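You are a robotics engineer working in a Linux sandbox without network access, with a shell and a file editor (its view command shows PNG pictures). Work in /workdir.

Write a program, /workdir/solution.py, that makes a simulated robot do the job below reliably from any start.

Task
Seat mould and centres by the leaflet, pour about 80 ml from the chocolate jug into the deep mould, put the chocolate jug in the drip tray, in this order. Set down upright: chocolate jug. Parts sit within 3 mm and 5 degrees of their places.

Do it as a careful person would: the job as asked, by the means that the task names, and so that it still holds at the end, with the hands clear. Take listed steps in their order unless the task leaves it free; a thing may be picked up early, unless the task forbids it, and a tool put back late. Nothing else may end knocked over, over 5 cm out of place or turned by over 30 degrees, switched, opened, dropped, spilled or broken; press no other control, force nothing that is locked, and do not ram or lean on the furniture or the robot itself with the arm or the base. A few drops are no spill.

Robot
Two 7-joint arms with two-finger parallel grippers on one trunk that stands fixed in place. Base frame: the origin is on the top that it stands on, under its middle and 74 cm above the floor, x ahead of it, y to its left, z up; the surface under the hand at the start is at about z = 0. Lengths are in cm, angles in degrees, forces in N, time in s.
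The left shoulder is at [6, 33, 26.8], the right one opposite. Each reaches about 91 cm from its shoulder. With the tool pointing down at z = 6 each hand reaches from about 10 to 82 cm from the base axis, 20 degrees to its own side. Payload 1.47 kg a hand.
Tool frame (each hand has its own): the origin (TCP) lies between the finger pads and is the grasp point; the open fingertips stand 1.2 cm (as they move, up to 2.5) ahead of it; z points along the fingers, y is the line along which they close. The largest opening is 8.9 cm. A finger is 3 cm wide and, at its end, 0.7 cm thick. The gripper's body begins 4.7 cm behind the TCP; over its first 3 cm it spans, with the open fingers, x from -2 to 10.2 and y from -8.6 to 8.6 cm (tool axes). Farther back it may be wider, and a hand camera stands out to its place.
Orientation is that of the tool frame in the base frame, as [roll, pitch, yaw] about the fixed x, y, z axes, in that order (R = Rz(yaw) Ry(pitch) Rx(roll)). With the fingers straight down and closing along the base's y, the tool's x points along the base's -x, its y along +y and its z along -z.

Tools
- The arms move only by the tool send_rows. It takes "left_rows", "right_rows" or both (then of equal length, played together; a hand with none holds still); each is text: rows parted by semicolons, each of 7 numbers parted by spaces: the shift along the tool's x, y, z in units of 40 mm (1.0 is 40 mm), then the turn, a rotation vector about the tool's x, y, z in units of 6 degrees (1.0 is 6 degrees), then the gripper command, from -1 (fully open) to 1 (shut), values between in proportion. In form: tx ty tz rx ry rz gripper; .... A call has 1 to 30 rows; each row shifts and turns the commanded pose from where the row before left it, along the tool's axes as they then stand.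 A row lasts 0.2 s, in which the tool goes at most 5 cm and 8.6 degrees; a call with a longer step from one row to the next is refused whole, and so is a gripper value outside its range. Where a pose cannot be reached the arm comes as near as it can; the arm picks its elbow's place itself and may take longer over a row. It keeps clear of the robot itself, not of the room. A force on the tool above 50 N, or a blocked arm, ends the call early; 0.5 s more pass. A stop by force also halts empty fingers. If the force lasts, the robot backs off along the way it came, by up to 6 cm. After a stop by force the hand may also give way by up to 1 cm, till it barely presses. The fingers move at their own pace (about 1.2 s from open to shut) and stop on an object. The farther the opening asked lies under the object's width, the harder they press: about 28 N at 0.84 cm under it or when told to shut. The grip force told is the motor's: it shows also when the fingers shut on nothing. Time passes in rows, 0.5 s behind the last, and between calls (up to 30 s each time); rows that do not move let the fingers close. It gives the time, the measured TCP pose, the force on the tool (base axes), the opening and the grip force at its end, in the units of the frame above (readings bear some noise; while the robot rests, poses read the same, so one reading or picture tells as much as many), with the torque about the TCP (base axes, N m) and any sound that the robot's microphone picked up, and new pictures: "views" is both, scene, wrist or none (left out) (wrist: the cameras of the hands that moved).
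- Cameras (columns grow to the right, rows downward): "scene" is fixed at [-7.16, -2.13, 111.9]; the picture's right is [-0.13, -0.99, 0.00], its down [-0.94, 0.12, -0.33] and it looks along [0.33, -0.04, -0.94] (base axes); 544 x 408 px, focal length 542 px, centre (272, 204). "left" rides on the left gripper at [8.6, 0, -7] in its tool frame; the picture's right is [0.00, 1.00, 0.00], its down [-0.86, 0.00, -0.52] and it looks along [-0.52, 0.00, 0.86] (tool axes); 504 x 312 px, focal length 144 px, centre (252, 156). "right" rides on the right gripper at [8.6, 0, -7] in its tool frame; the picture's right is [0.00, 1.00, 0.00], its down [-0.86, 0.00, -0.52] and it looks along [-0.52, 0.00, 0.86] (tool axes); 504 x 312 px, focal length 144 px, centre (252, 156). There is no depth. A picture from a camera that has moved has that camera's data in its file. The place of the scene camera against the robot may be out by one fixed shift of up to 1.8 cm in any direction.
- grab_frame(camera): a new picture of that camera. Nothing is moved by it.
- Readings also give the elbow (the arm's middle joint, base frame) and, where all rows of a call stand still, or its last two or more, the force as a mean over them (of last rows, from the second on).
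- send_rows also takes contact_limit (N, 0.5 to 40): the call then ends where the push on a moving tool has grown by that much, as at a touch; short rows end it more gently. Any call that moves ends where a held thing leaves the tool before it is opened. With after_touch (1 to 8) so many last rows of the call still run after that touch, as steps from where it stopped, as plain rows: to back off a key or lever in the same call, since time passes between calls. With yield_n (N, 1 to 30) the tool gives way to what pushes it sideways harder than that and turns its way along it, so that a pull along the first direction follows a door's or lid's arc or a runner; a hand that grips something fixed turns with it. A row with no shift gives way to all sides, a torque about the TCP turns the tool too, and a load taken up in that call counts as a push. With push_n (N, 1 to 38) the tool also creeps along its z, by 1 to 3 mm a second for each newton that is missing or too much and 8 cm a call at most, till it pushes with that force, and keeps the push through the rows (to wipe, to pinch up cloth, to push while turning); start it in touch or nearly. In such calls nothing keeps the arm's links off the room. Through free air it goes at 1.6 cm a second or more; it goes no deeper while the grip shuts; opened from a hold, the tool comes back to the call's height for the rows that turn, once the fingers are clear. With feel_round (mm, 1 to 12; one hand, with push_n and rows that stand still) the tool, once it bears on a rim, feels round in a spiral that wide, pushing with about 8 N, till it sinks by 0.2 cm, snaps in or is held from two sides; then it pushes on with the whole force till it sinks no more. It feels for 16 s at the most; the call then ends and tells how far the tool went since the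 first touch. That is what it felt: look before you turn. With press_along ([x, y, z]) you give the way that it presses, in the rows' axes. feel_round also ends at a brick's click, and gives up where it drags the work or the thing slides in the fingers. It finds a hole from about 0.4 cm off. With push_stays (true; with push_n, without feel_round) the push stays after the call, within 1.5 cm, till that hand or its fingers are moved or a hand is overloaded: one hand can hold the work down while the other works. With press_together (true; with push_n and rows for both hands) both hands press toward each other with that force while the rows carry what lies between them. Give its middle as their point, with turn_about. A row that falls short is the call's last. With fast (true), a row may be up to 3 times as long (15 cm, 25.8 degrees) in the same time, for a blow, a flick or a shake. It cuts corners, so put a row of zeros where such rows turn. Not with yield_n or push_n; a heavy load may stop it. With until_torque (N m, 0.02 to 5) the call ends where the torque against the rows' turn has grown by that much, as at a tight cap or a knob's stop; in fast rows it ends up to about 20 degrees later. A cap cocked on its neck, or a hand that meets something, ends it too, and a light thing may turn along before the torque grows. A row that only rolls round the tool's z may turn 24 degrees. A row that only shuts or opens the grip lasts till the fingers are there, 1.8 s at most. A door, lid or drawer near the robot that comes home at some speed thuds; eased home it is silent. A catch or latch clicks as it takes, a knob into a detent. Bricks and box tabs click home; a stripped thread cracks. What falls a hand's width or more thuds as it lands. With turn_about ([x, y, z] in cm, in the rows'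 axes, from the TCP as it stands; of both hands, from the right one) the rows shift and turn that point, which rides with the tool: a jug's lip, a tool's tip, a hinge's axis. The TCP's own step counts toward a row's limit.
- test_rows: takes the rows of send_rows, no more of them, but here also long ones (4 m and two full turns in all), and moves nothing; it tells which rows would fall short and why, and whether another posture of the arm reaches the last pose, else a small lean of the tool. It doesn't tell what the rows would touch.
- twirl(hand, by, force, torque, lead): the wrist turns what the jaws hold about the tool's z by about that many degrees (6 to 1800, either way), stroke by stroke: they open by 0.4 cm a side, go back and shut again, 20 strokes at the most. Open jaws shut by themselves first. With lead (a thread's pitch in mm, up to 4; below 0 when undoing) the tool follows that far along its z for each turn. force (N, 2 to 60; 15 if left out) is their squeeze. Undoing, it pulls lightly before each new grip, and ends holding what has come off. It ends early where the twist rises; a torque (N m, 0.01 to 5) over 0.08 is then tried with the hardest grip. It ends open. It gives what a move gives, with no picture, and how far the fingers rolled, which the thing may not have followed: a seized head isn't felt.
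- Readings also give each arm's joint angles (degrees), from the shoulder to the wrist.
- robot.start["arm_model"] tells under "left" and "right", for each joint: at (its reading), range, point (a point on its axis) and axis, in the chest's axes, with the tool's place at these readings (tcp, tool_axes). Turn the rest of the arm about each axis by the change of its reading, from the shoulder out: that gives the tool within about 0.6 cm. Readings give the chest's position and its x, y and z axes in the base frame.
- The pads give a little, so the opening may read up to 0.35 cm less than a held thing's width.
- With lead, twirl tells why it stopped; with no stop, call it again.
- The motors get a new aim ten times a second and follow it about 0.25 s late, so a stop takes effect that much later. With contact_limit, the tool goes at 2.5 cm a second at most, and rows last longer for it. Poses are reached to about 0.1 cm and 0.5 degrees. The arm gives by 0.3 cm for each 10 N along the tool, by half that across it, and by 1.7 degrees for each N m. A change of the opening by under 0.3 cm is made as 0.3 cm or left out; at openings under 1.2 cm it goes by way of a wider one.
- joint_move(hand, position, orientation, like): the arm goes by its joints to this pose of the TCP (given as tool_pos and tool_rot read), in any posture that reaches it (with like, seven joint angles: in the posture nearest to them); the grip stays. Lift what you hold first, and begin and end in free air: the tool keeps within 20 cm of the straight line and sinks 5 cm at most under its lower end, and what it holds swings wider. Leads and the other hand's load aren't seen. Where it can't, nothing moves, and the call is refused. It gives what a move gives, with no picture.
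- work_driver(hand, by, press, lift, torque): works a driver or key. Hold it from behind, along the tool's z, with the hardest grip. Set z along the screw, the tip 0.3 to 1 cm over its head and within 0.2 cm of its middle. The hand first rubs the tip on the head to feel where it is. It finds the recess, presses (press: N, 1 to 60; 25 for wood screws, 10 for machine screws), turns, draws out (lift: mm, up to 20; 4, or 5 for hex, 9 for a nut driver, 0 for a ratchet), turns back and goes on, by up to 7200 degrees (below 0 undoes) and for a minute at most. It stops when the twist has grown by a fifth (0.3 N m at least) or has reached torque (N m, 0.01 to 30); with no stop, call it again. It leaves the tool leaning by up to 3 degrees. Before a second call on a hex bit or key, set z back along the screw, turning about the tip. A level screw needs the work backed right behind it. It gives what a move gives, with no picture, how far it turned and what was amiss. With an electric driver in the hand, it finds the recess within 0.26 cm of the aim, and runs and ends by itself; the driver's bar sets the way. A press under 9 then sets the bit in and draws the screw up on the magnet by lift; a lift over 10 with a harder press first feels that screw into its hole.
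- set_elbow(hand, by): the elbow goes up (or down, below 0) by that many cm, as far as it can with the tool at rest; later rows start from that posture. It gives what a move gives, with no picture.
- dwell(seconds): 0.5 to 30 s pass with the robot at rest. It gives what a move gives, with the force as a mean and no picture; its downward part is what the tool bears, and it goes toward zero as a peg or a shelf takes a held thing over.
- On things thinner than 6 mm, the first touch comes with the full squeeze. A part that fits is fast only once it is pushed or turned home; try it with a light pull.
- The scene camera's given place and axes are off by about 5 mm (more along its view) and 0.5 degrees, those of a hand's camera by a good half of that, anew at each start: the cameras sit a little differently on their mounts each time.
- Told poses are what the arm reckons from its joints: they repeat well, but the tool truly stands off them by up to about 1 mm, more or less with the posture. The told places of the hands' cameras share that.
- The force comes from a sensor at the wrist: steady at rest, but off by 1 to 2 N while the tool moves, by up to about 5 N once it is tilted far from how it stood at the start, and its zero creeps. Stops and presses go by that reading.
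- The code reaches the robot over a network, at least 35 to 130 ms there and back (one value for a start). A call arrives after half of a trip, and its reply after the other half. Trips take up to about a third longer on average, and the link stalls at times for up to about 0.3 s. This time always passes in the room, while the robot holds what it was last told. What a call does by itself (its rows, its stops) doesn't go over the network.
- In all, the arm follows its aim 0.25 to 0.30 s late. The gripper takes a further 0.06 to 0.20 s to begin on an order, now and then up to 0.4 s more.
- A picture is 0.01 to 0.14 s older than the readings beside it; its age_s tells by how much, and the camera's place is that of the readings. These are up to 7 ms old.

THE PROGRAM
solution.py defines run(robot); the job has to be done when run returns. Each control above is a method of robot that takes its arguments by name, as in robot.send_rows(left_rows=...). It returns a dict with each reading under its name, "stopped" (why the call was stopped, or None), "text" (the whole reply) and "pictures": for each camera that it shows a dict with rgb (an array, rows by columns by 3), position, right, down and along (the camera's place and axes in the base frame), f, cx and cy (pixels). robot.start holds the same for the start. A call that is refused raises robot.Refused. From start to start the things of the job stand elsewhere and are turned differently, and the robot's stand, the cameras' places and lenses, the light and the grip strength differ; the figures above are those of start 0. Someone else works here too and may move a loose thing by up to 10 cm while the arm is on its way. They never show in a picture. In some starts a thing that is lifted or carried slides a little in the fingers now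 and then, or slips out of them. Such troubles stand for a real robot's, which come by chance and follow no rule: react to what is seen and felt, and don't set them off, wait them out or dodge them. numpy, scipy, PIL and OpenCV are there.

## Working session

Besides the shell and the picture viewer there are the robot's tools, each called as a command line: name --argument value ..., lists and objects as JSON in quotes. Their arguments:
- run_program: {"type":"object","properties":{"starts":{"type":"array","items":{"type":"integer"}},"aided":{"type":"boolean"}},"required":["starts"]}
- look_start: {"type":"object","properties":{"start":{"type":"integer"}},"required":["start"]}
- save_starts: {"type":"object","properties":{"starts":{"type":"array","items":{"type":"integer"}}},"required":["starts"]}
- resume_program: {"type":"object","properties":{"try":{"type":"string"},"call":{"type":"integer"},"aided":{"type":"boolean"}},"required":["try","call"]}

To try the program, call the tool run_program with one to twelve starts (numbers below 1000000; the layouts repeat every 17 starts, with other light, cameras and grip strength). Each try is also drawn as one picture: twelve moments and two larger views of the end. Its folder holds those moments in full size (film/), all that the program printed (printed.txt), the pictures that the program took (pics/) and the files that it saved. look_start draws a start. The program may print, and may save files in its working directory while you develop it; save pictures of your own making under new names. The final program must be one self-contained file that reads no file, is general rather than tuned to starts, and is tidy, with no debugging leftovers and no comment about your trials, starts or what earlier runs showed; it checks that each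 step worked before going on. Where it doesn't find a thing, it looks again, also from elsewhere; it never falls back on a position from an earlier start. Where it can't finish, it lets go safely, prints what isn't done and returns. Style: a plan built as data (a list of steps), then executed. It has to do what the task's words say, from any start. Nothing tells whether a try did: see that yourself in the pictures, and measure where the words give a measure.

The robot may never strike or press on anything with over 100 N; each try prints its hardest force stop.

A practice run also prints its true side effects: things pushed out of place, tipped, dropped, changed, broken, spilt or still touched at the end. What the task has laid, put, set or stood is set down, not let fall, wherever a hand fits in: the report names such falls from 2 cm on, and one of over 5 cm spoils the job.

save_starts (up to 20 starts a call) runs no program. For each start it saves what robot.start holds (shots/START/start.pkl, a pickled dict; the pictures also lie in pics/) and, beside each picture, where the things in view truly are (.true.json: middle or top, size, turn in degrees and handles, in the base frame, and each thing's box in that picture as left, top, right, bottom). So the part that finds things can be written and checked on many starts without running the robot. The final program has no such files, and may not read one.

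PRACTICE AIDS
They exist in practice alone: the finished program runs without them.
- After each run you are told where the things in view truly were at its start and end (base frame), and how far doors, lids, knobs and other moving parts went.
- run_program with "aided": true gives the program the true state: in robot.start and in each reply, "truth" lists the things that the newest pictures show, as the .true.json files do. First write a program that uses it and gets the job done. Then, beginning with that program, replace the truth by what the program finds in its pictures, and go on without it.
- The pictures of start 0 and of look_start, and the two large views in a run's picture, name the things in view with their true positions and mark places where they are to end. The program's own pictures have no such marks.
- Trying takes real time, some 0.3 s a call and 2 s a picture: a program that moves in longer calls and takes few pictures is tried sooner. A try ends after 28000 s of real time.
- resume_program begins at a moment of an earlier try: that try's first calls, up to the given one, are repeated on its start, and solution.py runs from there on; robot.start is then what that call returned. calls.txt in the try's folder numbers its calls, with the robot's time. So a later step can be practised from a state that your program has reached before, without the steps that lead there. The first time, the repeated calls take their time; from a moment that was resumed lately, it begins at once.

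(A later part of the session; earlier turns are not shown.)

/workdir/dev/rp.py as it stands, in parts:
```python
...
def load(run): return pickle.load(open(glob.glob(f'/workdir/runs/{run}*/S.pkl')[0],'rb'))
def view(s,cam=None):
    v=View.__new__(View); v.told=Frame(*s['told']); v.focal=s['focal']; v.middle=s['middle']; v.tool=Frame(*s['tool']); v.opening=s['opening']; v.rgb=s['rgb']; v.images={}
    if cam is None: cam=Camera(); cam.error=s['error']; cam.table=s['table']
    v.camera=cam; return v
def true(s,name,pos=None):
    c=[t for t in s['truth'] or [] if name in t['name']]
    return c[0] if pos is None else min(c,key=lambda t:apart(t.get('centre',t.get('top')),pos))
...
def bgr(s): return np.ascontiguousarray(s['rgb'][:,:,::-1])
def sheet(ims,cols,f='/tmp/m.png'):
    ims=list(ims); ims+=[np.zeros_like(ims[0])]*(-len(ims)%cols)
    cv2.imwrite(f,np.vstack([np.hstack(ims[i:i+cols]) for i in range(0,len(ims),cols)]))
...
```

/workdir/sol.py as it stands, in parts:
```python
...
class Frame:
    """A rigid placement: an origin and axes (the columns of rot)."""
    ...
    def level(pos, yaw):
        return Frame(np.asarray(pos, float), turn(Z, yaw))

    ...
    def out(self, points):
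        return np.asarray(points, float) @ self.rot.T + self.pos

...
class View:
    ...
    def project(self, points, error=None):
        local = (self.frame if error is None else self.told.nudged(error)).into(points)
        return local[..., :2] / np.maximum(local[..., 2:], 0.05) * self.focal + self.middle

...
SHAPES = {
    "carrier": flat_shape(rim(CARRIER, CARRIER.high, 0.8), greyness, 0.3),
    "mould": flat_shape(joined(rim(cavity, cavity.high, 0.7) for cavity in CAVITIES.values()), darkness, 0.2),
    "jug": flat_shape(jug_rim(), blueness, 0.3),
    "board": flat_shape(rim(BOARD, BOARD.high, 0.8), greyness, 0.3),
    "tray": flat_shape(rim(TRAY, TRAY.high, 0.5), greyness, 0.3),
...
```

View /workdir/runs/026_start204/film.png

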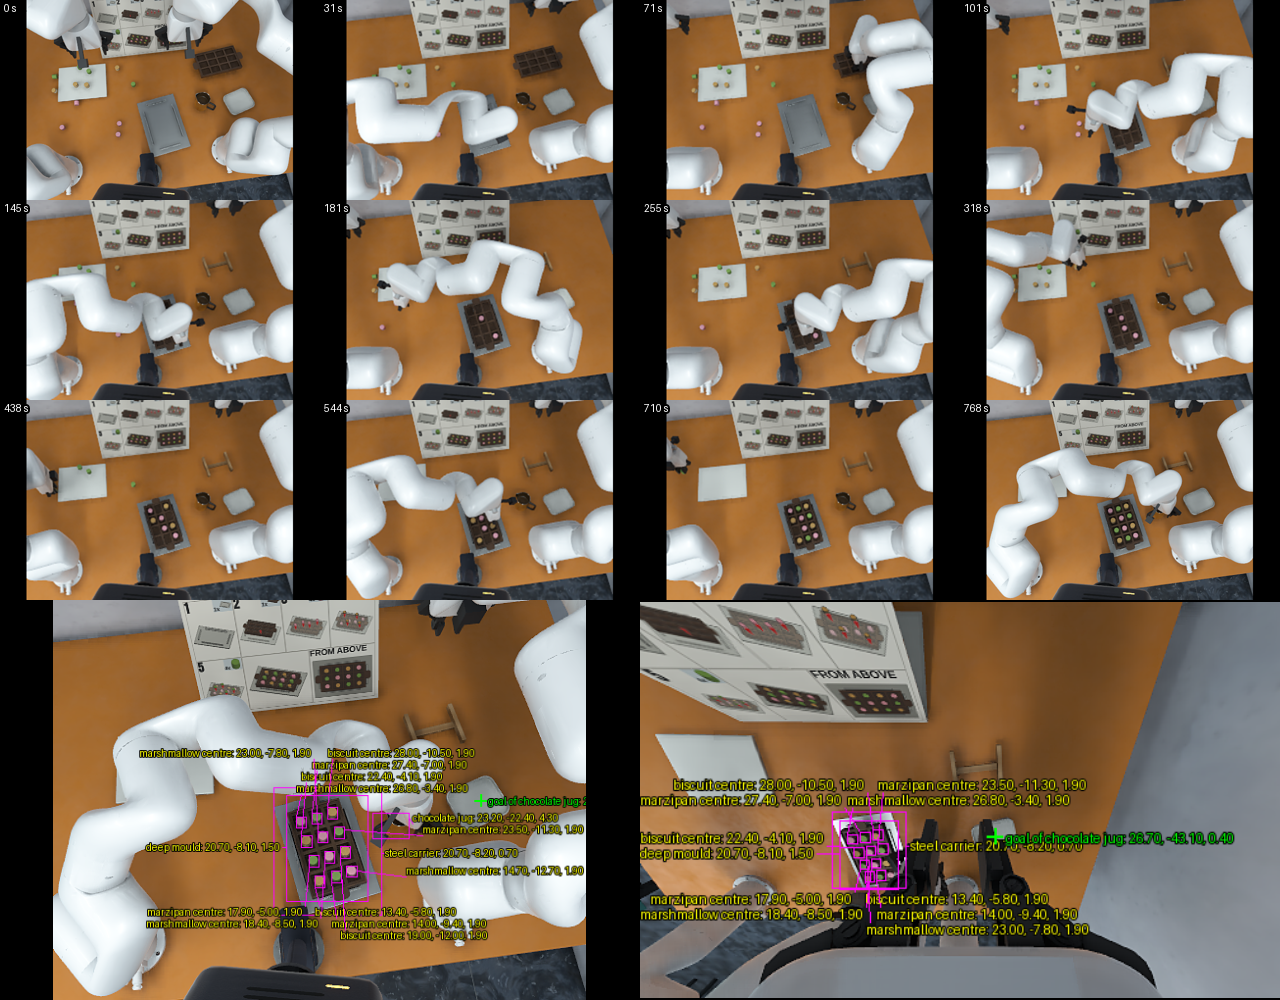

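```bash
cd /workdir && sed -n '413,503p;603,685p;721,741p' runs/026_start204/log.txt | grep -v "look\|fit " | cut -c1-200
```

```text
 412.9 STEP seat a biscuit centre in row 3, place 4 (call 280)
 414.3   #281 joint l [22.3  -4.17  9.58] h-81 p-0 q[39, 0, 28, 141, -1, 39, -14] o2.72 g0.0 F[-0.3, 0.7, 0.2]   
 416.3   #282 joint l [35.24 40.22  9.59] h-11 p10 q[-15, -26, -1, 169, 9, 28, -34] o2.72 g0.1 F[0.0, 0.2, 0.0]   
 419.1   #284 joint l [35.05 44.46  5.69] h-39 p30 q[-22, -10, -10, 164, 61, 31, -127] o2.72 g0.0 F[0.1, -0.1, -0.5]   
 420.3   #286 joint l [35.04 44.5  10.05] h-39 p30 q[-27, -21, -9, 165, 46, 37, -112] o2.72 g0.0 F[0.3, 0.5, -0.7]   
 425.9   #287 joint l [42.47 29.06  9.99] h91 p30 q[8, 1, 12, 140, -34, 56, 135] o2.72 g0.1 F[0.8, 0.7, -0.6]   
 427.1   #288 joint l [42.49 29.07  5.7 ] h91 p30 q[28, 8, -9, 141, -37, 49, 139] o2.72 g0.1 F[1.2, 0.9, -0.7]   
 427.1     studied biscuit [42.3  38.23  1.39] tilt 22 axis 95 true [42.3 38.3  1.3] y-122.0 t21 d[-0.   -0.07] 12
 429.4   #290 send_ l [42.48 29.06  5.72] h91 p30 q o3.41 g0.1 F[1.0, 0.8, -1.0]   grip<pick_centre<restage
 430.4   #291 joint l [42.51 29.03 10.01] h91 p30 q[29, 1, -8, 140, -34, 56, 135] o3.41 g0.1 F[0.9, 0.4, -0.5]   
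 432.1   #292 joint l [42.33 38.27 10.  ] h95 p0 q[-10, -7, 1, 148, 0, 39, 87] o3.41 g0.1 F[0.4, 0.6, -0.2]   
 432.9   #293 joint l [42.31 38.25  8.21] h95 p0 q[-9, -4, 1, 149, 0, 35, 87] o3.41 g0.1 F[0.0, 0.5, -0.2]   
 437.0   #295 send_ l [42.22 38.3   4.32] h95 p0 q o3.41 g0.1 F[-0.3, 0.7, -0.4]   play<feel<pick_centre
 438.2   #297 send_ l [42.26 38.3   4.36] h96 p0 q o2.04 g2.6 F[0.3, 0.7, 0.5]   grip<pinch<g
 439.3   #298 dwell l [42.24 38.3   4.36] h96 p0 q o2.04 g2.6 F[0.3, 0.8, 0.7]   
 439.3     pinch biscuit 1.92 2.6
 441.0   #299 send_ l [42.26 38.28  8.4 ] h96 p0 q o1.92 g0.2 F[-0.1, 0.6, -0.3]   play<follow<line
 442.1   #300 dwell l [42.25 38.28  8.38] h96 p0 q o1.92 g0.0 F[-0.3, 0.7, -0.3]   
 443.1   #301 dwell l [42.26 38.28  8.38] h96 p0 q o1.92 g0.1 F[-0.3, 0.7, -0.4]   
 444.2   #302 dwell l [42.26 38.28  8.38] h96 p0 q o1.92 g0.0 F[-0.2, 0.6, -0.2]   
 444.2 SETBACK the biscuit is not in the left hand
 445.2   #303 dwell l [42.26 38.28  8.38] h96 p0 q o1.92 g0.0 F[-0.3, 0.8, -0.2]   
 446.2   #304 dwell l [42.26 38.28  8.38] h96 p0 q o1.92 g0.0 F[-0.2, 0.7, -0.3]   
 447.3   #305 dwell l [42.26 38.28  8.38] h96 p0 q o1.92 g0.0 F[-0.1, 0.6, -0.3]   
 448.3   #306 dwell l [42.26 38.28  8.38] h96 p0 q o1.92 g0.1 F[0.0, 0.6, -0.3]   
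 449.4   #307 dwell l [42.26 38.28  8.38] h96 p0 q o1.92 g0.1 F[-0.1, 0.6, -0.2]   
 450.4   #308 dwell l [42.25 38.28  8.38] h96 p0 q o1.92 g0.0 F[-0.1, 0.5, -0.1]   
 451.4   #309 send_ l [42.25 38.28  8.38] h96 p0 q o3.41 g0.0 F[0.0, 0.6, -0.3]   grip<let_go<recover
 454.6   #310 joint l [35.14 39.73  9.67] h-12 p10 q[-14, -26, -1, 169, 8, 28, -34] o3.41 g0.1 F[0.2, 0.6, -0.2]   
 456.9   #312 joint l [48.04 33.   37.02] h-0 p10 q[0, -19, 0, 116, 0, 73, 0] o3.41 g0.1 F[0.3, 0.1, 0.1]   
 458.9   #313 joint r [40.39  2.45 14.98] h13 p20 q[42, 2, 7, 134, -24, 30, 55] o2.68 g0.1 F[-0.8, -0.2, 0.9]   
 461.5   #314 joint r [32.78 37.87  5.69] h4 p30 q[83, 71, -17, 41, -15, 62, 81] o2.68 g0.0 F[-1.0, -0.9, 0.9]   
 464.2   #316 joint r [40.36  2.37 15.01] h13 p20 q[50, 2, -2, 134, -24, 30, 55] o2.68 g0.1 F[-0.7, 0.1, 0.8]   
 466.2   #317 joint r [ 47.98 -33.03  37.01] h0 p10 q[2, -19, -2, 116, -1, 73, 1] o2.68 g0.1 F[-0.6, 0.0, 0.2]   
 469.7   #318 joint l [42.82 29.08  5.68] h94 p30 q[31, 9, -12, 139, -34, 50, 139] o3.41 g0.0 F[1.1, 0.3, -1.0]   
 469.7     studied biscuit [42.27 38.38  1.17] tilt 15 axis 112 true [42.2 38.3  1.2] y-121.0 t19 d[0.07 0.08] 12
 472.8   #320 joint l [42.78 29.09 10.  ] h94 p30 q[32, 2, -12, 139, -32, 56, 136] o3.41 g0.2 F[1.0, 0.3, -0.7]   
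 477.6   #321 joint l [42.23 38.38 10.  ] h-68 p-0 q[0, -7, -8, 148, -2, 39, -75] o3.41 g0.1 F[0.4, 0.3, -0.7]   
 478.5   #322 joint l [42.28 38.38  8.04] h-68 p-0 q[0, -4, -8, 149, -1, 35, -75] o3.41 g0.1 F[0.8, 0.0, -0.5]   
 482.5   #324 send_ l [42.22 38.39  4.05] h-68 p-0 q o3.41 g0.1 F[0.7, 0.3, -0.6]   play<feel<pick_centre
 483.8   #326 send_ l [42.24 38.4   3.97] h-68 p-0 q o2.04 g3.0 F[0.4, 0.1, 0.0]   grip<pinch<g
 484.8   #327 dwell l [42.24 38.39  3.97] h-68 p-0 q o2.04 g2.8 F[0.6, 0.1, 0.2]   
 484.8     pinch biscuit 1.92 2.8
 486.6   #328 send_ l [42.2  38.39  8.21] h-68 p-0 q o2.04 g2.9 F[0.4, 0.3, -0.5]   play<follow<line
 490.2   #329 send_ l [42.75 42.14  7.92] h14 p-15 q o2.04 g2.9 F[0.1, 0.2, -0.6]   play<follow<carry
 494.3   #330 send_ l [42.68 42.17  3.75] h14 p-15 q o2.04 g2.7 F[0.1, 0.0, -0.9]   play<feel<lower
 495.3   #331 send_ l [42.68 42.17  3.75] h14 p-15 q o3.41 g0.1 F[-0.1, 0.0, -0.6]   grip<let_go<set_down
 496.7   #332 send_ l [42.68 42.18  5.73] h14 p-15 q o3.41 g0.1 F[0.2, 0.4, -0.6]   play<follow<line
 498.2   #333 joint l [34.7  42.72  9.66] h-6 p10 q[-25, -25, 6, 168, 14, 29, -38] o3.41 g0.1 F[0.0, 0.2, -0.5]   
 498.2     studied biscuit [42.14 41.92  1.  ] tilt 0 axis 0 true [42.1 41.9  1. ] y-37.0 t0 d[0.04 0.02] 12
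 498.2     seat_miss 55.70 [-36.25 -42.28  -0.9 ]
 500.9   #335 joint l [42.12 41.94  7.85] h10 p-0 q[-14, -3, 0, 148, 0, 35, -4] o3.41 g0.1 F[0.2, 0.5, -0.2]   
 504.9   #337 send_ l [42.12 41.94  3.89] h10 p-0 q o3.41 g0.1 F[0.5, -0.4, -0.4]   play<feel<pick_centre
 506.2   #339 send_ l [42.12 41.94  3.91] h9 p0 q o2.04 g3.0 F[0.5, 0.4, 0.1]   grip<pinch<g
 507.2   #340 dwell l [42.12 41.94  3.91] h9 p0 q o2.04 g3.5 F[0.5, 0.3, 0.1]   
 507.2     pinch biscuit 1.92 3.5
 509.0   #341 send_ l [42.13 41.94  8.1 ] h10 p0 q o2.04 g2.9 F[0.2, 0.4, -0.3]   play<follow<line
 515.5   #342 send_ l [13.12 -5.69  7.88] h-81 p0 q o2.04 g2.6 F[0.3, 0.5, -0.7]   play<follow<carry
 518.5   #344 send_ l [13.35 -5.76  5.18] h-81 p-0 q o2.04 g2.9 F[0.1, 0.5, -0.1]   play<feel<deliver
 520.1   #345 send_ l [13.35 -5.71  4.76] h-81 p0 q o2.04 g2.9 F[0.6, 0.2, 0.2]   play<feel<lower
 521.1   #346 send_ l [13.35 -5.71  4.75] h-81 p0 q o2.72 g0.1 F[0.5, 0.3, -0.2]   grip<let_go<deliver
 522.8   #347 send_ l [13.33 -5.74  8.79] h-81 p0 q o2.72 g0.1 F[0.0, 0.6, -0.6]   play<follow<line
 522.8     seat_miss 0.09 [-0.09 -0.   -0.  ]
 622.7 STEP seat a marzipan centre in row 3, place 3 (call 413)
 624.3   #414 joint l [13.94 -9.34  9.67] h-81 p-0 q[73, 5, 7, 135, -1, 40, -1] o2.68 g0.0 F[0.4, 0.6, -0.1]   
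 627.3   #415 joint l [42.87 37.23  9.66] h7 p10 q[-1, -11, -6, 156, -3, 24, 3] o2.68 g0.1 F[0.2, 0.4, -0.5]   
 631.0   #417 joint l [40.86 41.67  9.66] h-20 p30 q[-3, -16, -12, 164, 64, 15, -95] o2.68 g0.0 F[0.5, 0.5, -0.8]   
 634.8   #418 joint l [40.78 41.66  5.74] h-20 p30 q[-31, 10, -13, 155, -90, -28, 31] o2.68 g0.1 F[0.5, 0.0, -1.0]   
 636.3   #420 joint l [40.82 41.68 10.05] h-20 p30 q[-28, 3, -14, 149, -114, -30, 59] o2.68 g0.0 F[0.6, -0.2, -0.8]   
 639.0   #421 joint l [49.71 29.05  9.99] h90 p30 q[30, 12, -13, 127, -32, 55, 129] o2.68 g0.1 F[0.9, 0.7, -0.8]   
 639.9   #422 joint l [49.73 29.02  5.62] h90 p30 q[36, 19, -20, 128, -30, 48, 130] o2.68 g0.1 F[1.2, 0.6, -1.0]   
 639.9     studied marzipan [49.63 38.57  1.  ] tilt 90 axis 90 true [49.6 38.6  1. ] y179.0 t90 d[ 0.03 -0.03] 12
 642.1   #424 send_ l [49.72 29.03  5.65] h90 p30 q o3.35 g0.2 F[1.2, 0.6, -1.0]   grip<pick_centre<restage
 643.1   #425 joint l [49.8  29.03 10.03] h90 p30 q[29, 12, -12, 127, -32, 55, 129] o3.35 g0.0 F[1.7, 0.6, -0.9]   
 644.8   #426 joint l [49.65 39.18 10.01] h90 p-0 q[-6, 6, -2, 133, 0, 41, 82] o3.35 g0.0 F[0.2, 0.7, -0.7]   
 645.7   #427 joint l [49.62 39.16  6.99] h90 p-0 q[-6, 10, -2, 134, 0, 36, 82] o3.35 g0.1 F[-0.2, 0.2, -0.7]   
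 649.8   #429 send_ l [49.63 38.96  3.04] h90 p-0 q o3.35 g0.1 F[0.3, 0.0, -0.4]   play<feel<pick_centre
 651.0   #431 send_ l [49.63 38.96  3.03] h90 p-0 q o2.0 g2.6 F[0.6, 0.0, -0.6]   grip<pinch<g
 652.0   #432 dwell l [49.63 38.96  3.03] h90 p-0 q o2.0 g2.8 F[0.5, 0.0, -0.5]   
 652.0     pinch marzipan 1.93 2.8
 653.8   #433 send_ l [49.68 38.93  7.29] h90 p-0 q o2.0 g3.4 F[0.0, 0.3, -0.9]   play<follow<line
 657.8   #434 send_ l [49.43 38.95 37.01] h90 p0 q o2.0 g2.9 F[0.5, 0.5, -1.0]   play<follow<carry
 662.1   #435 send_ l [49.48 41.68 36.91] h11 p66 q o2.0 g2.4 F[1.9, 0.1, -2.3]   play<follow<carry
 666.1   #436 send_ l [49.58 41.71  6.85] h11 p66 q o2.0 g2.4 F[2.0, 0.4, -2.1]   play<follow<carry
 670.3   #437 send_ l [49.46 41.69  2.69] h11 p66 q o2.0 g2.8 F[2.2, 0.6, -2.4]   play<feel<lower
 671.4     TRUTH marzipan centre [51.1 42.   1.5] 24 -> [50.6 41.9  1. ] 0
 671.4   #438 send_ l [49.46 41.69  2.68] h11 p66 q o3.35 g0.1 F[2.2, 0.4, -2.3]   grip<let_go<set_down
 673.2   #439 send_ l [49.48 41.71  6.7 ] h11 p66 q o3.35 g0.1 F[1.6, 0.2, -1.9]   play<follow<line
 674.7   #440 joint l [49.45 41.72 14.98] h11 p66 q[-14, 18, 3, 167, 0, -72, -1] o3.35 g0.0 F[2.2, 0.1, -2.2]   
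 677.6   #441 joint l [43.98 40.54 15.  ] h11 p10 q[-11, -16, 0, 150, 0, 36, 0] o3.35 g0.0 F[0.1, 0.4, -0.6]   
 678.5   #442 joint l [43.95 40.56  9.94] h11 p10 q[-11, -8, 0, 153, 0, 25, 0] o3.35 g0.1 F[0.3, 0.6, -0.5]   
 678.5     studied marzipan [50.57 41.92  1.  ] tilt 0 axis 0 true [50.6 41.9  1. ] y71.0 t0 d[-0.03  0.02] 12
 678.5     seat_miss 57.20 [-39.86 -41.01  -0.9 ]
 681.5   #444 joint l [50.58 41.93  7.97] h9 p0 q[-11, 10, 0, 131, 0, 38, -2] o3.35 g0.1 F[0.3, 0.6, -0.8]   
 685.8   #446 send_ l [50.51 41.87  3.83] h9 p0 q o3.35 g0.1 F[0.2, 0.3, -0.6]   play<feel<pick_centre
 687.7   #448 send_ l [50.44 41.92  3.73] h9 p-0 q o2.12 g1.6 F[-0.1, 0.7, -0.8] stopped in row 1 (left hand): the held thing left the tool  grip<pinch<g
 688.8   #449 dwell l [50.45 41.91  3.74] h9 p-0 q o2.0 g1.8 F[-0.1, 0.7, -0.7]   
 688.8     pinch marzipan 1.93 1.8
 689.5   #450 send_ l [50.39 41.89  4.37] h9 p-0 q o2.0 g1.7 F[0.2, 0.7, -0.8] stopped in row 1 (left hand): the held thing left the tool  play<follow<line
 689.5 SETBACK the left arm did not get through: stopped in row 1 (left hand): the held thing left the tool; the commanded pose is now the measured one
 690.6   #451 send_ l [50.4  41.9   5.37] h9 p-0 q o2.0 g2.4 F[0.1, 0.5, -0.9]   play<follow<line
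 691.8   #452 send_ l [50.41 41.87  7.96] h9 p-0 q o2.0 g1.9 F[0.2, 0.5, -0.8]   play<follow<carry
 696.0   #453 send_ l [50.49 41.97  3.77] h9 p-0 q o2.0 g2.5 F[0.1, 0.7, -0.8]   play<feel<lower
 697.1   #454 send_ l [50.49 41.95  3.78] h9 p-0 q o3.41 g0.1 F[-0.1, 0.7, -0.9]   grip<let_go<set_down
 698.5   #455 send_ l [50.46 41.94  5.78] h9 p-0 q o3.41 g0.0 F[0.4, 0.7, -0.6]   play<follow<line
 699.9   #456 joint l [43.4  40.57  9.61] h11 p10 q[-11, -9, -1, 155, 0, 24, 0] o3.41 g0.0 F[0.5, 0.4, -0.6]   
 699.9     studied marzipan [50.65 41.99  1.  ] tilt 0 axis 0 true [50.6 42.   1. ] y71.0 t0 d[ 0.05 -0.01] 12
 702.3   #458 joint l [50.69 42.01  7.81] h-6 p-0 q[-10, 11, -1, 131, 0, 38, -17] o3.41 g0.0 F[0.7, 0.7, 0.0]   
 706.3   #460 send_ l [50.58 42.06  3.91] h-6 p-0 q o3.41 g0.1 F[0.3, 0.4, -0.7]   play<feel<pick_centre
 707.6   #462 send_ l [50.59 42.06  3.93] h-6 p0 q o1.96 g1.7 F[0.3, 0.2, -0.4]   grip<pinch<g
 708.6   #463 dwell l [50.59 42.06  3.93] h-6 p0 q o1.96 g2.0 F[0.8, 0.2, -0.3]   
 708.6     pinch marzipan 1.93 2.0
 710.4   #464 send_ l [50.51 42.01  8.18] h-6 p0 q o1.96 g1.7 F[0.7, 0.3, -0.9]   play<follow<line
 717.0   #465 send_ l [17.83 -5.04  8.06] h-81 p-0 q o1.96 g1.8 F[0.5, 0.2, -0.9]   play<follow<carry
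 720.1   #467 send_ l [17.9  -4.91  5.26] h-81 p-0 q o1.96 g2.0 F[0.8, 0.5, -1.1]   play<feel<deliver
 721.1   #468 send_ l [17.89 -4.98  5.13] h-81 p0 q o1.96 g1.6 F[0.5, 0.5, -0.9]   play<follow<line
 722.5   #469 send_ l [17.91 -4.98  4.79] h-81 p-0 q o1.96 g1.7 F[0.5, 0.4, -0.2]   play<feel<lower
 723.4   #470 send_ l [17.88 -4.96  4.78] h-81 p-0 q o2.64 g0.1 F[0.6, 0.3, -0.8]   grip<let_go<deliver
 725.2   #471 send_ l [17.86 -4.97  8.81] h-81 p-0 q o2.64 g0.0 F[0.5, 0.7, -1.1]   play<follow<line
 725.2     seat_miss 0.10 [-0.08  0.06 -0.  ]
 735.1 STEP pour 80 ml into the mould (call 478)
 740.2   #479 joint l [ 24.53 -19.66  15.43] h-70 p10 q[67, 15, 3, 114, -2, 41, 1] o2.64 g0.1 F[0.6, 0.0, -0.9]   
 743.4   #481 send_ l [ 24.54 -19.66  15.42] h-70 p10 q o8.88 g0.1 F[0.8, 0.1, -0.8]   grip<grip_jug<turn_jug
 744.8   #482 joint l [ 27.29 -25.99  13.48] h-97 p-0 q[69, 36, 1, 83, -1, 62, -27] o8.88 g0.1 F[1.3, 0.4, -0.7]   
 749.2   #484 send_ l [ 27.32 -26.     6.57] h-99 p-0 q o8.88 g0.1 F[0.6, 0.2, -1.1]   play<feel<grip_jug
 750.9   #486 send_ l [ 27.27 -25.85   6.44] h-102 p0 q o8.88 g0.1 F[0.8, 0.4, -1.1]   play<feel<grip_jug
 753.0   #487 send_ l [ 27.28 -25.85   6.44] h-102 p0 q o5.56 g27.6 F[0.8, 0.2, -0.9]   grip<grip_jug<turn_jug
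 754.9   #489 send_ l [ 27.29 -25.92  10.68] h-102 p0 q o5.56 g27.7 F[0.4, 0.2, -2.9]   play<follow<line
 761.5   #490 send_ l [ 24.23 -24.09  10.65] h145 p0 q o5.56 g27.8 F[0.7, 0.1, -3.2]   play<follow<carry
 762.6   #491 send_ l [ 24.01 -24.04  10.7 ] h137 p0 q o5.56 g27.7 F[0.6, -0.1, -3.0]   play<follow<carry
 766.8   #492 send_ l [ 23.98 -24.05   6.45] h137 p-0 q o5.56 g28.2 F[0.2, 0.2, -3.0] stopped in row 18 (left hand): TOUCH  play<feel<lower
 768.1   #493 send_ l [ 23.98 -24.05   6.45] h137 p-0 q o8.88 g0.0 F[0.4, 0.4, -1.2]   grip<let_go<set_down
```

```bash
cd /workdir && sed -n '39,168p' runs/026_start205/log.txt | cut -c1-200
```

```text
  49.2 STEP seat the mould on the carrier (call 33)
  52.1   #34 joint r [ 41.71 -34.31  16.59] h-2 p10 q[-8, -24, 6, 154, 4, 40, -3] o8.88 g0.0 F[0.1, -0.1, -0.2]   
  52.1   #35 look 15 observe<locate<seat_mould
  52.1     fit mould [15] s0.98/216 [ 48.79 -34.04   2.11] y91.5 t0.2 moved[-0.21  0.06  0.11] true [ 48.8 -34.    3. ] y-89.0 t0 d[-0.01 -0.04]
  52.1     fit carrier [15] s1.00/54 [27.77 -8.48  0.  ] y170.3 t0.0 moved[-0.11  0.15  0.  ] true [27.9 -8.6  0.7] y170.0 t0 d[-0.13  0.12]
  52.1     mould_is_seated False
  54.0   #36 joint r [ 47.99 -32.96  37.01] h-0 p10 q[0, -19, 0, 116, 0, 73, 0] o8.88 g0.1 F[0.4, -0.2, 0.0]   
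  56.0   #37 joint l [24.36 -2.08 18.07] h-62 p10 q[55, -18, 7, 146, 3, 42, -3] o8.88 g0.1 F[-0.1, 0.2, 0.6]   
  56.0   #38 look 16 observe<locate<seat_mould
  56.0     fit carrier [16] s1.00/97 [27.91 -8.67  0.  ] y170.1 t0.0 moved[ 0.13 -0.19  0.  ] true [27.9 -8.6  0.7] y170.0 t0 d[ 0.01 -0.07]
  58.0   #39 send_ r [ 47.98 -33.01  36.99] h-0 p10 q o5.61 g0.1 F[0.3, -0.2, 0.1]   grip<seat_mould<carry_out
  59.8   #40 joint l [48.02 33.2  37.07] h0 p10 q[7, -19, -6, 116, -2, 74, 2] o8.88 g0.1 F[-0.6, 0.6, 0.4]   
  62.4   #41 joint r [ 48.73 -31.93   9.62] h-89 p0 q[1, 4, 1, 136, 0, 40, 90] o5.61 g0.0 F[0.0, -0.2, 0.2]   
  62.4   #42 look 17 seat_mould<carry_out<carry_out
  62.4     fit mould [17] s0.92/192 [ 48.82 -34.1    2.11] y91.5 t0.2 moved[ 0.03 -0.06 -0.  ] true [ 48.8 -34.    3. ] y-89.0 t0 d[ 0.02 -0.1 ]
  67.1   #43 send_ r [ 48.75 -31.86   4.57] h-89 p0 q o5.61 g0.0 F[0.1, 0.2, 0.2] stopped in row 21 (right hand): TOUCH  play<feel<seat_mould
  68.4   #44 send_ r [ 48.72 -31.88   4.78] h-89 p0 q o5.61 g0.1 F[-0.2, 0.0, -0.2]   play<follow<line
  70.3   #45 send_ r [ 48.76 -31.88   4.85] h-89 p-0 q o3.73 g24.7 F[0.0, 0.1, 0.4]   grip<seat_mould<carry_out
  71.8   #46 send_ r [ 48.72 -31.85   6.94] h-89 p-0 q o3.73 g24.1 F[0.1, 0.1, -2.0]   play<follow<line
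  71.8   #47 look 18 measure_hold<seat_mould<carry_out
  71.8     fit mould [18] s0.59/142 [ 48.65 -34.09   4.27] y91.5 t2.6 moved[-0.13 -0.03  0.08] true [ 48.7 -34.    5. ] y-89.0 t0 d[-0.05 -0.09]
  78.7   #48 send_ r [36.58 -9.16  6.95] h-31 p-0 q o3.73 g24.9 F[0.0, -0.3, -1.8]   play<follow<carry
  81.7   #49 send_ r [25.78 -8.02  7.16] h-10 p-0 q o3.73 g24.4 F[-0.1, 0.0, -1.8]   play<follow<carry
  83.1   #50 send_ r [25.69 -8.09  4.85] h-10 p-0 q o3.73 g24.5 F[0.5, 0.2, -1.7]   play<follow<line
  83.1   #51 look 19 measure_hold<seat_mould<carry_out
  83.1     fit mould [19] s0.42/138 [28.04 -8.76  2.28] y169.4 t4.1 moved[ 0.18 -0.15  0.1 ] true [27.8 -8.5  2.9] y-10.0 t0 d[ 0.24 -0.26]
  83.1 SETBACK the mould does not sit in the hand as it should
  84.5   #52 send_ r [25.74 -8.08  5.82] h-10 p-0 q o3.73 g25.3 F[-0.2, 0.0, -2.0]   play<follow<line
  91.3   #53 send_ r [ 48.15 -20.96   6.74] h-67 p-0 q o3.73 g25.0 F[-0.1, 0.1, -1.8]   play<follow<carry
  94.3   #54 send_ r [ 48.75 -31.8    7.2 ] h-88 p-0 q o3.73 g24.3 F[0.2, 0.2, -1.8]   play<follow<carry
  97.5   #55 send_ r [ 48.77 -31.88   4.87] h-88 p0 q o3.73 g24.1 F[-0.1, 0.1, -1.8] stopped in row 13 (right hand): TOUCH  play<feel<lower
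  98.9   #56 send_ r [ 48.79 -31.88   4.87] h-88 p0 q o5.61 g0.2 F[0.0, 0.2, 0.0]   grip<let_go<set_down
 100.5   #57 send_ r [ 48.78 -31.9    7.87] h-88 p0 q o5.61 g0.0 F[0.0, -0.1, -0.2]   play<follow<line
 103.2   #58 joint r [ 41.42 -33.95  16.61] h-1 p10 q[2, -25, -4, 155, -3, 40, 2] o5.61 g0.0 F[-0.3, -0.1, -0.3]   
 103.2   #59 look 20 observe<locate<seat_mould
 103.2     fit mould [20] s0.99/216 [ 48.84 -34.07   2.12] y91.6 t0.3 moved[-0.26  0.07 -0.09] true [ 48.8 -34.1   3. ] y-88.0 t0 d[0.04 0.03]
 103.2     fit carrier [20] s0.99/66 [27.76 -8.52  0.  ] y170.4 t0.0 moved[-0.14  0.15  0.  ] true [27.9 -8.6  0.7] y170.0 t0 d[-0.14  0.08]
 103.2     mould_is_seated False
 105.1   #60 joint r [ 48.01 -33.01  37.02] h-0 p10 q[0, -19, 0, 116, 0, 74, 0] o5.61 g0.2 F[0.0, -0.1, 0.2]   
 107.0   #61 joint l [24.39 -2.13 18.05] h-63 p10 q[55, -17, 7, 146, 3, 42, -3] o8.88 g0.1 F[0.4, 0.0, 0.2]   
 107.0   #62 look 21 observe<locate<seat_mould
 107.0     fit carrier [21] s1.00/97 [27.92 -8.67  0.  ] y170.1 t0.0 moved[ 0.16 -0.15  0.  ] true [27.9 -8.6  0.7] y170.0 t0 d[ 0.02 -0.07]
 110.1   #63 joint l [47.98 32.87 36.97] h-0 p10 q[8, -19, -6, 116, -2, 73, 2] o8.88 g0.1 F[-0.2, 0.7, 0.3]   
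 112.8   #64 joint r [ 48.87 -36.22   9.6 ] h92 p0 q[-2, 4, -2, 136, 1, 40, -96] o5.61 g0.0 F[0.0, 0.1, 0.1]   
 112.8   #65 look 22 seat_mould<carry_out<carry_out
 112.8     fit mould [22] s0.94/192 [ 48.84 -34.02   2.12] y91.6 t0.3 moved[0.   0.05 0.  ] true [ 48.8 -34.1   3. ] y-88.0 t0 d[0.04 0.08]
 117.9   #66 send_ r [ 48.93 -36.17   4.59] h92 p-0 q o5.61 g0.4 F[0.1, 0.2, 0.5] stopped in row 21 (right hand): TOUCH  play<feel<seat_mould
 119.1   #67 send_ r [ 48.91 -36.17   4.78] h92 p-0 q o5.61 g0.0 F[-0.1, 0.2, 0.1]   play<follow<line
 121.0   #68 send_ r [ 48.93 -36.15   4.88] h91 p-0 q o3.76 g23.1 F[-0.2, 0.0, 0.5]   grip<seat_mould<carry_out
 122.5   #69 send_ r [ 48.86 -36.13   6.98] h92 p-0 q o3.76 g22.9 F[0.0, 0.0, -1.7]   play<follow<line
 122.5   #70 look 23 measure_hold<seat_mould<carry_out
 122.5     fit mould [23] s0.58/141 [ 48.72 -33.96   4.24] y91.6 t3.3 moved[-0.07  0.04  0.02] true [ 48.8 -34.    5.1] y-89.0 t0 d[-0.08  0.04]
 129.4   #71 send_ r [ 40.57 -11.65   7.18] h149 p-1 q o3.76 g22.1 F[0.2, 0.2, -1.7]   play<follow<carry
 132.4   #72 send_ r [30.05 -8.89  7.32] h170 p-1 q o3.76 g22.6 F[0.1, -0.1, -1.8]   play<follow<carry
 133.8   #73 send_ r [30.04 -8.75  4.88] h170 p-1 q o3.76 g23.0 F[0.3, 0.1, -1.9]   play<follow<line
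 133.8   #74 look 24 measure_hold<seat_mould<carry_out
 133.8     fit mould [24] s0.53/142 [27.9  -8.5   2.12] y170.3 t3.9 moved[-0.   -0.04 -0.  ] true [27.9 -8.4  2.9] y-10.0 t1 d[ 0.  -0.1]
 135.9   #75 send_ r [30.19 -8.78  4.02] h170 p-1 q o3.73 g23.0 F[0.1, 0.2, -1.5] stopped in row 7 (right hand): TOUCH  play<feel<lower
 135.9 SETBACK the mould did not come to rest where it should
 137.3   #76 send_ r [30.15 -8.79  6.02] h170 p-1 q o3.73 g23.0 F[0.0, 0.2, -1.9]   play<follow<line
 144.1   #77 send_ r [ 50.02 -25.26   6.94] h113 p-0 q o3.73 g22.6 F[0.2, -0.1, -1.9]   play<follow<carry
 147.1   #78 send_ r [ 49.   -36.18   7.43] h92 p-0 q o3.73 g22.9 F[0.1, 0.3, -1.8]   play<follow<carry
 150.5   #79 send_ r [ 48.97 -36.18   4.89] h91 p-0 q o3.73 g23.0 F[0.3, 0.1, -1.9] stopped in row 14 (right hand): TOUCH  play<feel<lower
 151.7   #80 send_ r [ 48.98 -36.18   4.89] h91 p-0 q o5.61 g0.0 F[0.1, 0.2, 0.0]   grip<let_go<set_down
 153.3   #81 send_ r [ 48.9  -36.17   7.87] h91 p-0 q o5.61 g0.0 F[0.2, 0.2, -0.2]   play<follow<line
 156.0   #82 joint r [ 41.52 -33.87  16.59] h-1 p10 q[-6, -25, 5, 155, 3, 40, -2] o5.61 g0.0 F[0.2, -0.1, 0.0]   
 156.0   #83 look 25 observe<locate<seat_mould
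 156.0     fit mould [25] s0.98/216 [ 48.96 -34.09   2.13] y91.4 t0.2 moved[-0.22  0.32 -0.02] true [ 48.9 -34.1   3. ] y-89.0 t0 d[0.06 0.01]
 156.0     fit carrier [25] s1.00/66 [27.79 -8.52  0.  ] y170.4 t0.0 moved[-0.14  0.15  0.  ] true [27.9 -8.6  0.7] y170.0 t0 d[-0.11  0.08]
 156.0     mould_is_seated False
 157.9   #84 joint r [ 47.97 -32.96  37.01] h-0 p10 q[0, -19, 0, 116, 0, 73, 0] o5.61 g0.1 F[0.3, -0.1, 0.0]   
 160.5   #85 joint l [24.46 -2.12 18.12] h-62 p10 q[55, -18, 7, 146, 3, 42, -2] o8.88 g0.0 F[0.0, 0.0, 0.1]   
 160.5   #86 look 26 observe<locate<seat_mould
 160.5     fit carrier [26] s1.00/97 [27.94 -8.66  0.  ] y170.1 t0.0 moved[ 0.16 -0.14  0.  ] true [27.9 -8.6  0.7] y170.0 t0 d[ 0.04 -0.06]
 163.0   #87 joint l [48.08 33.11 37.05] h0 p10 q[7, -19, -6, 116, -2, 74, 2] o8.88 g0.1 F[0.1, 0.3, 0.2]   
 165.7   #88 joint r [ 48.97 -36.24   9.67] h91 p-0 q[-3, 4, -2, 136, 0, 40, -96] o5.61 g0.0 F[0.2, 0.1, -0.1]   
 165.7   #89 look 27 seat_mould<carry_out<carry_out
 165.7     fit mould [27] s0.96/192 [ 48.92 -34.02   2.13] y91.3 t0.2 moved[-0.04  0.07  0.  ] true [ 48.9 -34.1   3. ] y-89.0 t0 d[0.02 0.08]
 170.6   #90 send_ r [ 49.03 -36.17   4.56] h91 p0 q o5.61 g0.1 F[-0.1, 0.1, 0.8] stopped in row 21 (right hand): TOUCH  play<feel<seat_mould
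 171.8   #91 send_ r [ 48.98 -36.16   4.8 ] h91 p0 q o5.61 g0.1 F[0.2, -0.2, 0.1]   play<follow<line
 173.8   #92 send_ r [ 49.06 -36.19   4.87] h91 p0 q o3.73 g26.3 F[-1.0, 0.0, 2.7]   grip<seat_mould<carry_out
 175.2   #93 send_ r [ 49.02 -36.13   6.88] h91 p0 q o3.73 g26.2 F[0.0, 0.0, -1.8]   play<follow<line
 175.2   #94 look 28 measure_hold<seat_mould<carry_out
 175.2     fit mould [28] s0.58/141 [ 48.9  -34.03   4.11] y91.4 t2.9 moved[ 0.03 -0.07 -0.03] true [ 48.9 -34.    5. ] y-89.0 t0 d[ 0.   -0.03]
 182.2   #95 send_ r [ 40.54 -11.62   7.17] h149 p-0 q o3.73 g26.6 F[0.1, -0.2, -1.7]   play<follow<carry
 185.2   #96 send_ r [30.05 -8.94  7.38] h170 p-0 q o3.73 g26.1 F[0.0, -0.1, -1.8]   play<follow<carry
 186.6   #97 send_ r [30.1  -8.71  5.13] h170 p1 q o3.73 g26.4 F[1.0, -1.7, 4.7]   play<follow<line
 186.6   #98 look 29 measure_hold<seat_mould<carry_out
 186.6     fit mould [29] s0.41/150 [27.82 -8.43  1.82] y170.9 t6.4 moved[-0.15 -0.02 -0.57] true [28.  -8.4  2.3] y-10.0 t5 d[-0.18 -0.03]
 186.6 SETBACK the mould does not sit in the hand as it should
 188.0   #99 send_ r [30.02 -8.74  5.92] h170 p-0 q o3.73 g26.2 F[-0.1, -0.1, -1.8]   play<follow<line
 194.8   #100 send_ r [ 50.01 -25.34   6.79] h113 p0 q o3.73 g26.6 F[0.2, 0.2, -1.6]   play<follow<carry
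 197.8   #101 send_ r [ 49.1  -36.23   7.37] h92 p0 q o3.73 g26.5 F[0.2, 0.1, -1.8]   play<follow<carry
 199.5   #102 send_ r [ 49.15 -36.12   6.28] h92 p1 q o3.73 g26.2 F[0.2, 0.0, -0.5] stopped in row 5 (right hand): TOUCH  play<feel<lower
 200.6   #103 send_ r [ 49.13 -36.1    6.27] h91 p1 q o3.73 g26.8 F[-0.1, 0.5, -0.5] stopped in row 2 (right hand): TOUCH  play<feel<recover
 201.8     TRUTH deep mould [ 49.1 -34.    3.5] 5 -> [ 49.1 -34.1   3. ] 0
 201.8   #104 send_ r [ 49.13 -36.11   6.25] h91 p1 q o5.54 g0.0 F[0.2, 0.0, 0.0]   grip<let_go<recover
 204.5   #105 joint r [ 41.74 -33.8   16.67] h-1 p10 q[-6, -24, 4, 154, 3, 40, -2] o5.54 g0.0 F[0.3, -0.3, 0.3]   
 204.5   #106 look 30 observe<locate<seat_mould
 204.5     fit mould [30] s0.99/216 [ 49.07 -34.15   2.09] y91.4 t0.2 moved[0.05 0.22 2.09] true [ 49.1 -34.1   3. ] y-89.0 t0 d[-0.03 -0.05]
 204.5     fit carrier [30] s1.00/66 [27.78 -8.57  0.  ] y170.3 t0.0 moved[-0.16  0.09  0.  ] true [27.9 -8.6  0.7] y170.0 t0 d[-0.12  0.03]
 204.5     mould_is_seated False
 206.4   #107 joint r [ 48.02 -32.99  37.02] h-0 p10 q[-1, -19, 0, 116, 0, 74, 0] o5.54 g0.0 F[0.1, -0.3, 0.1]   
 208.2   #108 joint l [24.37 -2.12 18.11] h-62 p10 q[55, -18, 7, 146, 3, 42, -2] o8.88 g0.1 F[0.3, 0.0, 0.4]   
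 208.2   #109 look 31 observe<locate<seat_mould
 208.2     fit carrier [31] s1.00/97 [27.94 -8.68  0.  ] y170.0 t0.0 moved[ 0.15 -0.11  0.  ] true [27.9 -8.6  0.7] y170.0 t0 d[ 0.04 -0.08]
 211.4   #110 joint l [47.96 32.88 36.94] h-0 p10 q[7, -19, -6, 116, -2, 74, 2] o8.88 g0.1 F[-0.1, 0.6, 0.6]   
 214.0   #111 joint r [ 48.98 -32.01   9.65] h-89 p0 q[1, 4, 0, 136, 0, 40, 90] o5.61 g0.0 F[-0.1, 0.0, 0.3]   
 214.0   #112 look 32 seat_mould<carry_out<carry_out
 214.0     fit mould [32] s0.88/192 [ 49.08 -34.18   2.09] y91.4 t0.2 moved[ 0.02 -0.03 -0.  ] true [ 49.1 -34.1   3. ] y-89.0 t0 d[-0.02 -0.08]
 218.9   #113 send_ r [ 49.1  -32.02   4.57] h-88 p0 q o5.61 g0.1 F[0.3, 0.3, 0.6] stopped in row 21 (right hand): TOUCH  play<feel<seat_mould
 220.1   #114 send_ r [ 49.09 -32.01   4.8 ] h-88 p-0 q o5.54 g0.1 F[-0.1, 0.0, 0.1]   play<follow<line
 222.1   #115 send_ r [ 49.1  -32.02   4.86] h-89 p-0 q o3.73 g25.1 F[-1.0, 0.0, 2.8]   grip<seat_mould<carry_out
 223.5   #116 send_ r [ 49.05 -31.99   6.95] h-88 p-0 q o3.73 g25.1 F[0.2, 0.0, -1.7]   play<follow<line
 223.5   #117 look 33 measure_hold<seat_mould<carry_out
 223.5     fit mould [33] s0.57/142 [ 48.99 -34.18   4.23] y91.6 t2.7 moved[-0.05 -0.03  0.05] true [ 49.1 -34.1   5. ] y-89.0 t0 d[-0.11 -0.08]
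 230.5   #118 send_ r [36.77 -9.16  6.95] h-31 p-0 q o3.73 g25.3 F[0.3, -0.1, -1.7]   play<follow<carry
 233.5   #119 send_ r [25.89 -8.03  7.13] h-10 p-0 q o3.73 g25.5 F[0.1, -0.1, -1.6]   play<follow<carry
 234.9   #120 send_ r [25.82 -8.02  4.91] h-10 p-0 q o3.73 g24.8 F[0.1, 0.2, -1.6]   play<follow<line
 234.9   #121 look 34 measure_hold<seat_mould<carry_out
 234.9     fit mould [34] s0.49/141 [27.96 -8.62  2.31] y169.1 t4.8 moved[ 0.01 -0.11  0.12] true [27.9 -8.4  3. ] y-10.0 t0 d[ 0.06 -0.22]
 238.1   #122 send_ r [25.87 -7.95  3.44] h-9 p-1 q o3.73 g25.4 F[-0.9, -0.5, 0.0] stopped in row 12 (right hand): TOUCH  play<feel<lower
 239.3   #123 send_ r [25.91 -7.94  3.34] h-9 p-2 q o5.61 g0.1 F[0.1, 0.1, 0.1]   grip<let_go<seat_mould
 241.1   #124 send_ r [25.89 -7.99  7.38] h-9 p-2 q o5.61 g0.0 F[0.3, -0.1, -0.1]   play<follow<line
 243.8   #125 joint r [ 48.   -32.9   36.85] h-0 p10 q[4, -19, -3, 116, -1, 73, 1] o5.61 g0.1 F[0.3, 0.0, 0.2]   
 246.4   #126 joint l [24.61 -2.07 16.64] h-62 p10 q[55, -16, 7, 147, 3, 39, -2] o8.88 g0.0 F[0.4, 0.2, 0.0]   
 246.4   #127 look 35 observe<locate<seat_mould
 246.4     fit mould [35] s0.96/216 [27.95 -8.59  0.64] y170.1 t0.5 moved[-0.05 -0.04 -0.19] true [27.9 -8.5  1.5] y-10.0 t0 d[ 0.05 -0.09]
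 246.4     fit carrier [35] s1.00/85 [27.94 -8.68  0.  ] y170.0 t0.0 moved[-0.  0.  0.] true [27.9 -8.6  0.7] y170.0 t0 d[ 0.04 -0.08]
 246.4     mould_is_seated True
```

```bash
cd /workdir && ./py - <<'E'
from rp import *
S=load('026_start205')
ims=[]
for i in (17,19,24,29):
    s=S[i]; v=view(s); t=true(s,'deep mould'); c=np.array(t['centre'])
    th=[x for x in s['things'] if x[0]=='mould'][0]
    F=Frame.level(c-[0,0,0.95],t['yaw'])
    im=cv2.resize(np.clip(bgr(s).astype(float)*2.2,0,255).astype(np.uint8),None,fx=2,fy=2,interpolation=cv2.INTER_CUBIC)
    pts=SHAPES['mould'].edges(None)[0]
    for u,w in v.project(F.out(pts)): cv2.circle(im,(int(u*2+1),int(w*2+1)),1,(0,255,0),-1)
    ims.append(im); print(t)
sheet(ims,2)
E
```

```text
{'name': 'deep mould', 'centre': [48.8, -34.0, 3.0], 'size': [23.8, 12.0, 1.9], 'yaw': -89.0, 'tilt': 0, 'foot_top_z': [2.0, 3.9]}
{'name': 'deep mould', 'centre': [27.8, -8.5, 2.9], 'size': [23.8, 12.0, 1.9], 'yaw': -10.0, 'tilt': 0, 'foot_top_z': [1.9, 3.9]}
{'name': 'deep mould', 'centre': [27.9, -8.4, 2.9], 'size': [23.8, 12.0, 1.9], 'yaw': -10.0, 'tilt': 1, 'foot_top_z': [1.8, 4.0]}
{'name': 'deep mould', 'centre': [28.0, -8.4, 2.3], 'size': [23.8, 12.0, 1.9], 'yaw': -10.0, 'tilt': 5, 'foot_top_z': [0.3, 4.3]}
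```

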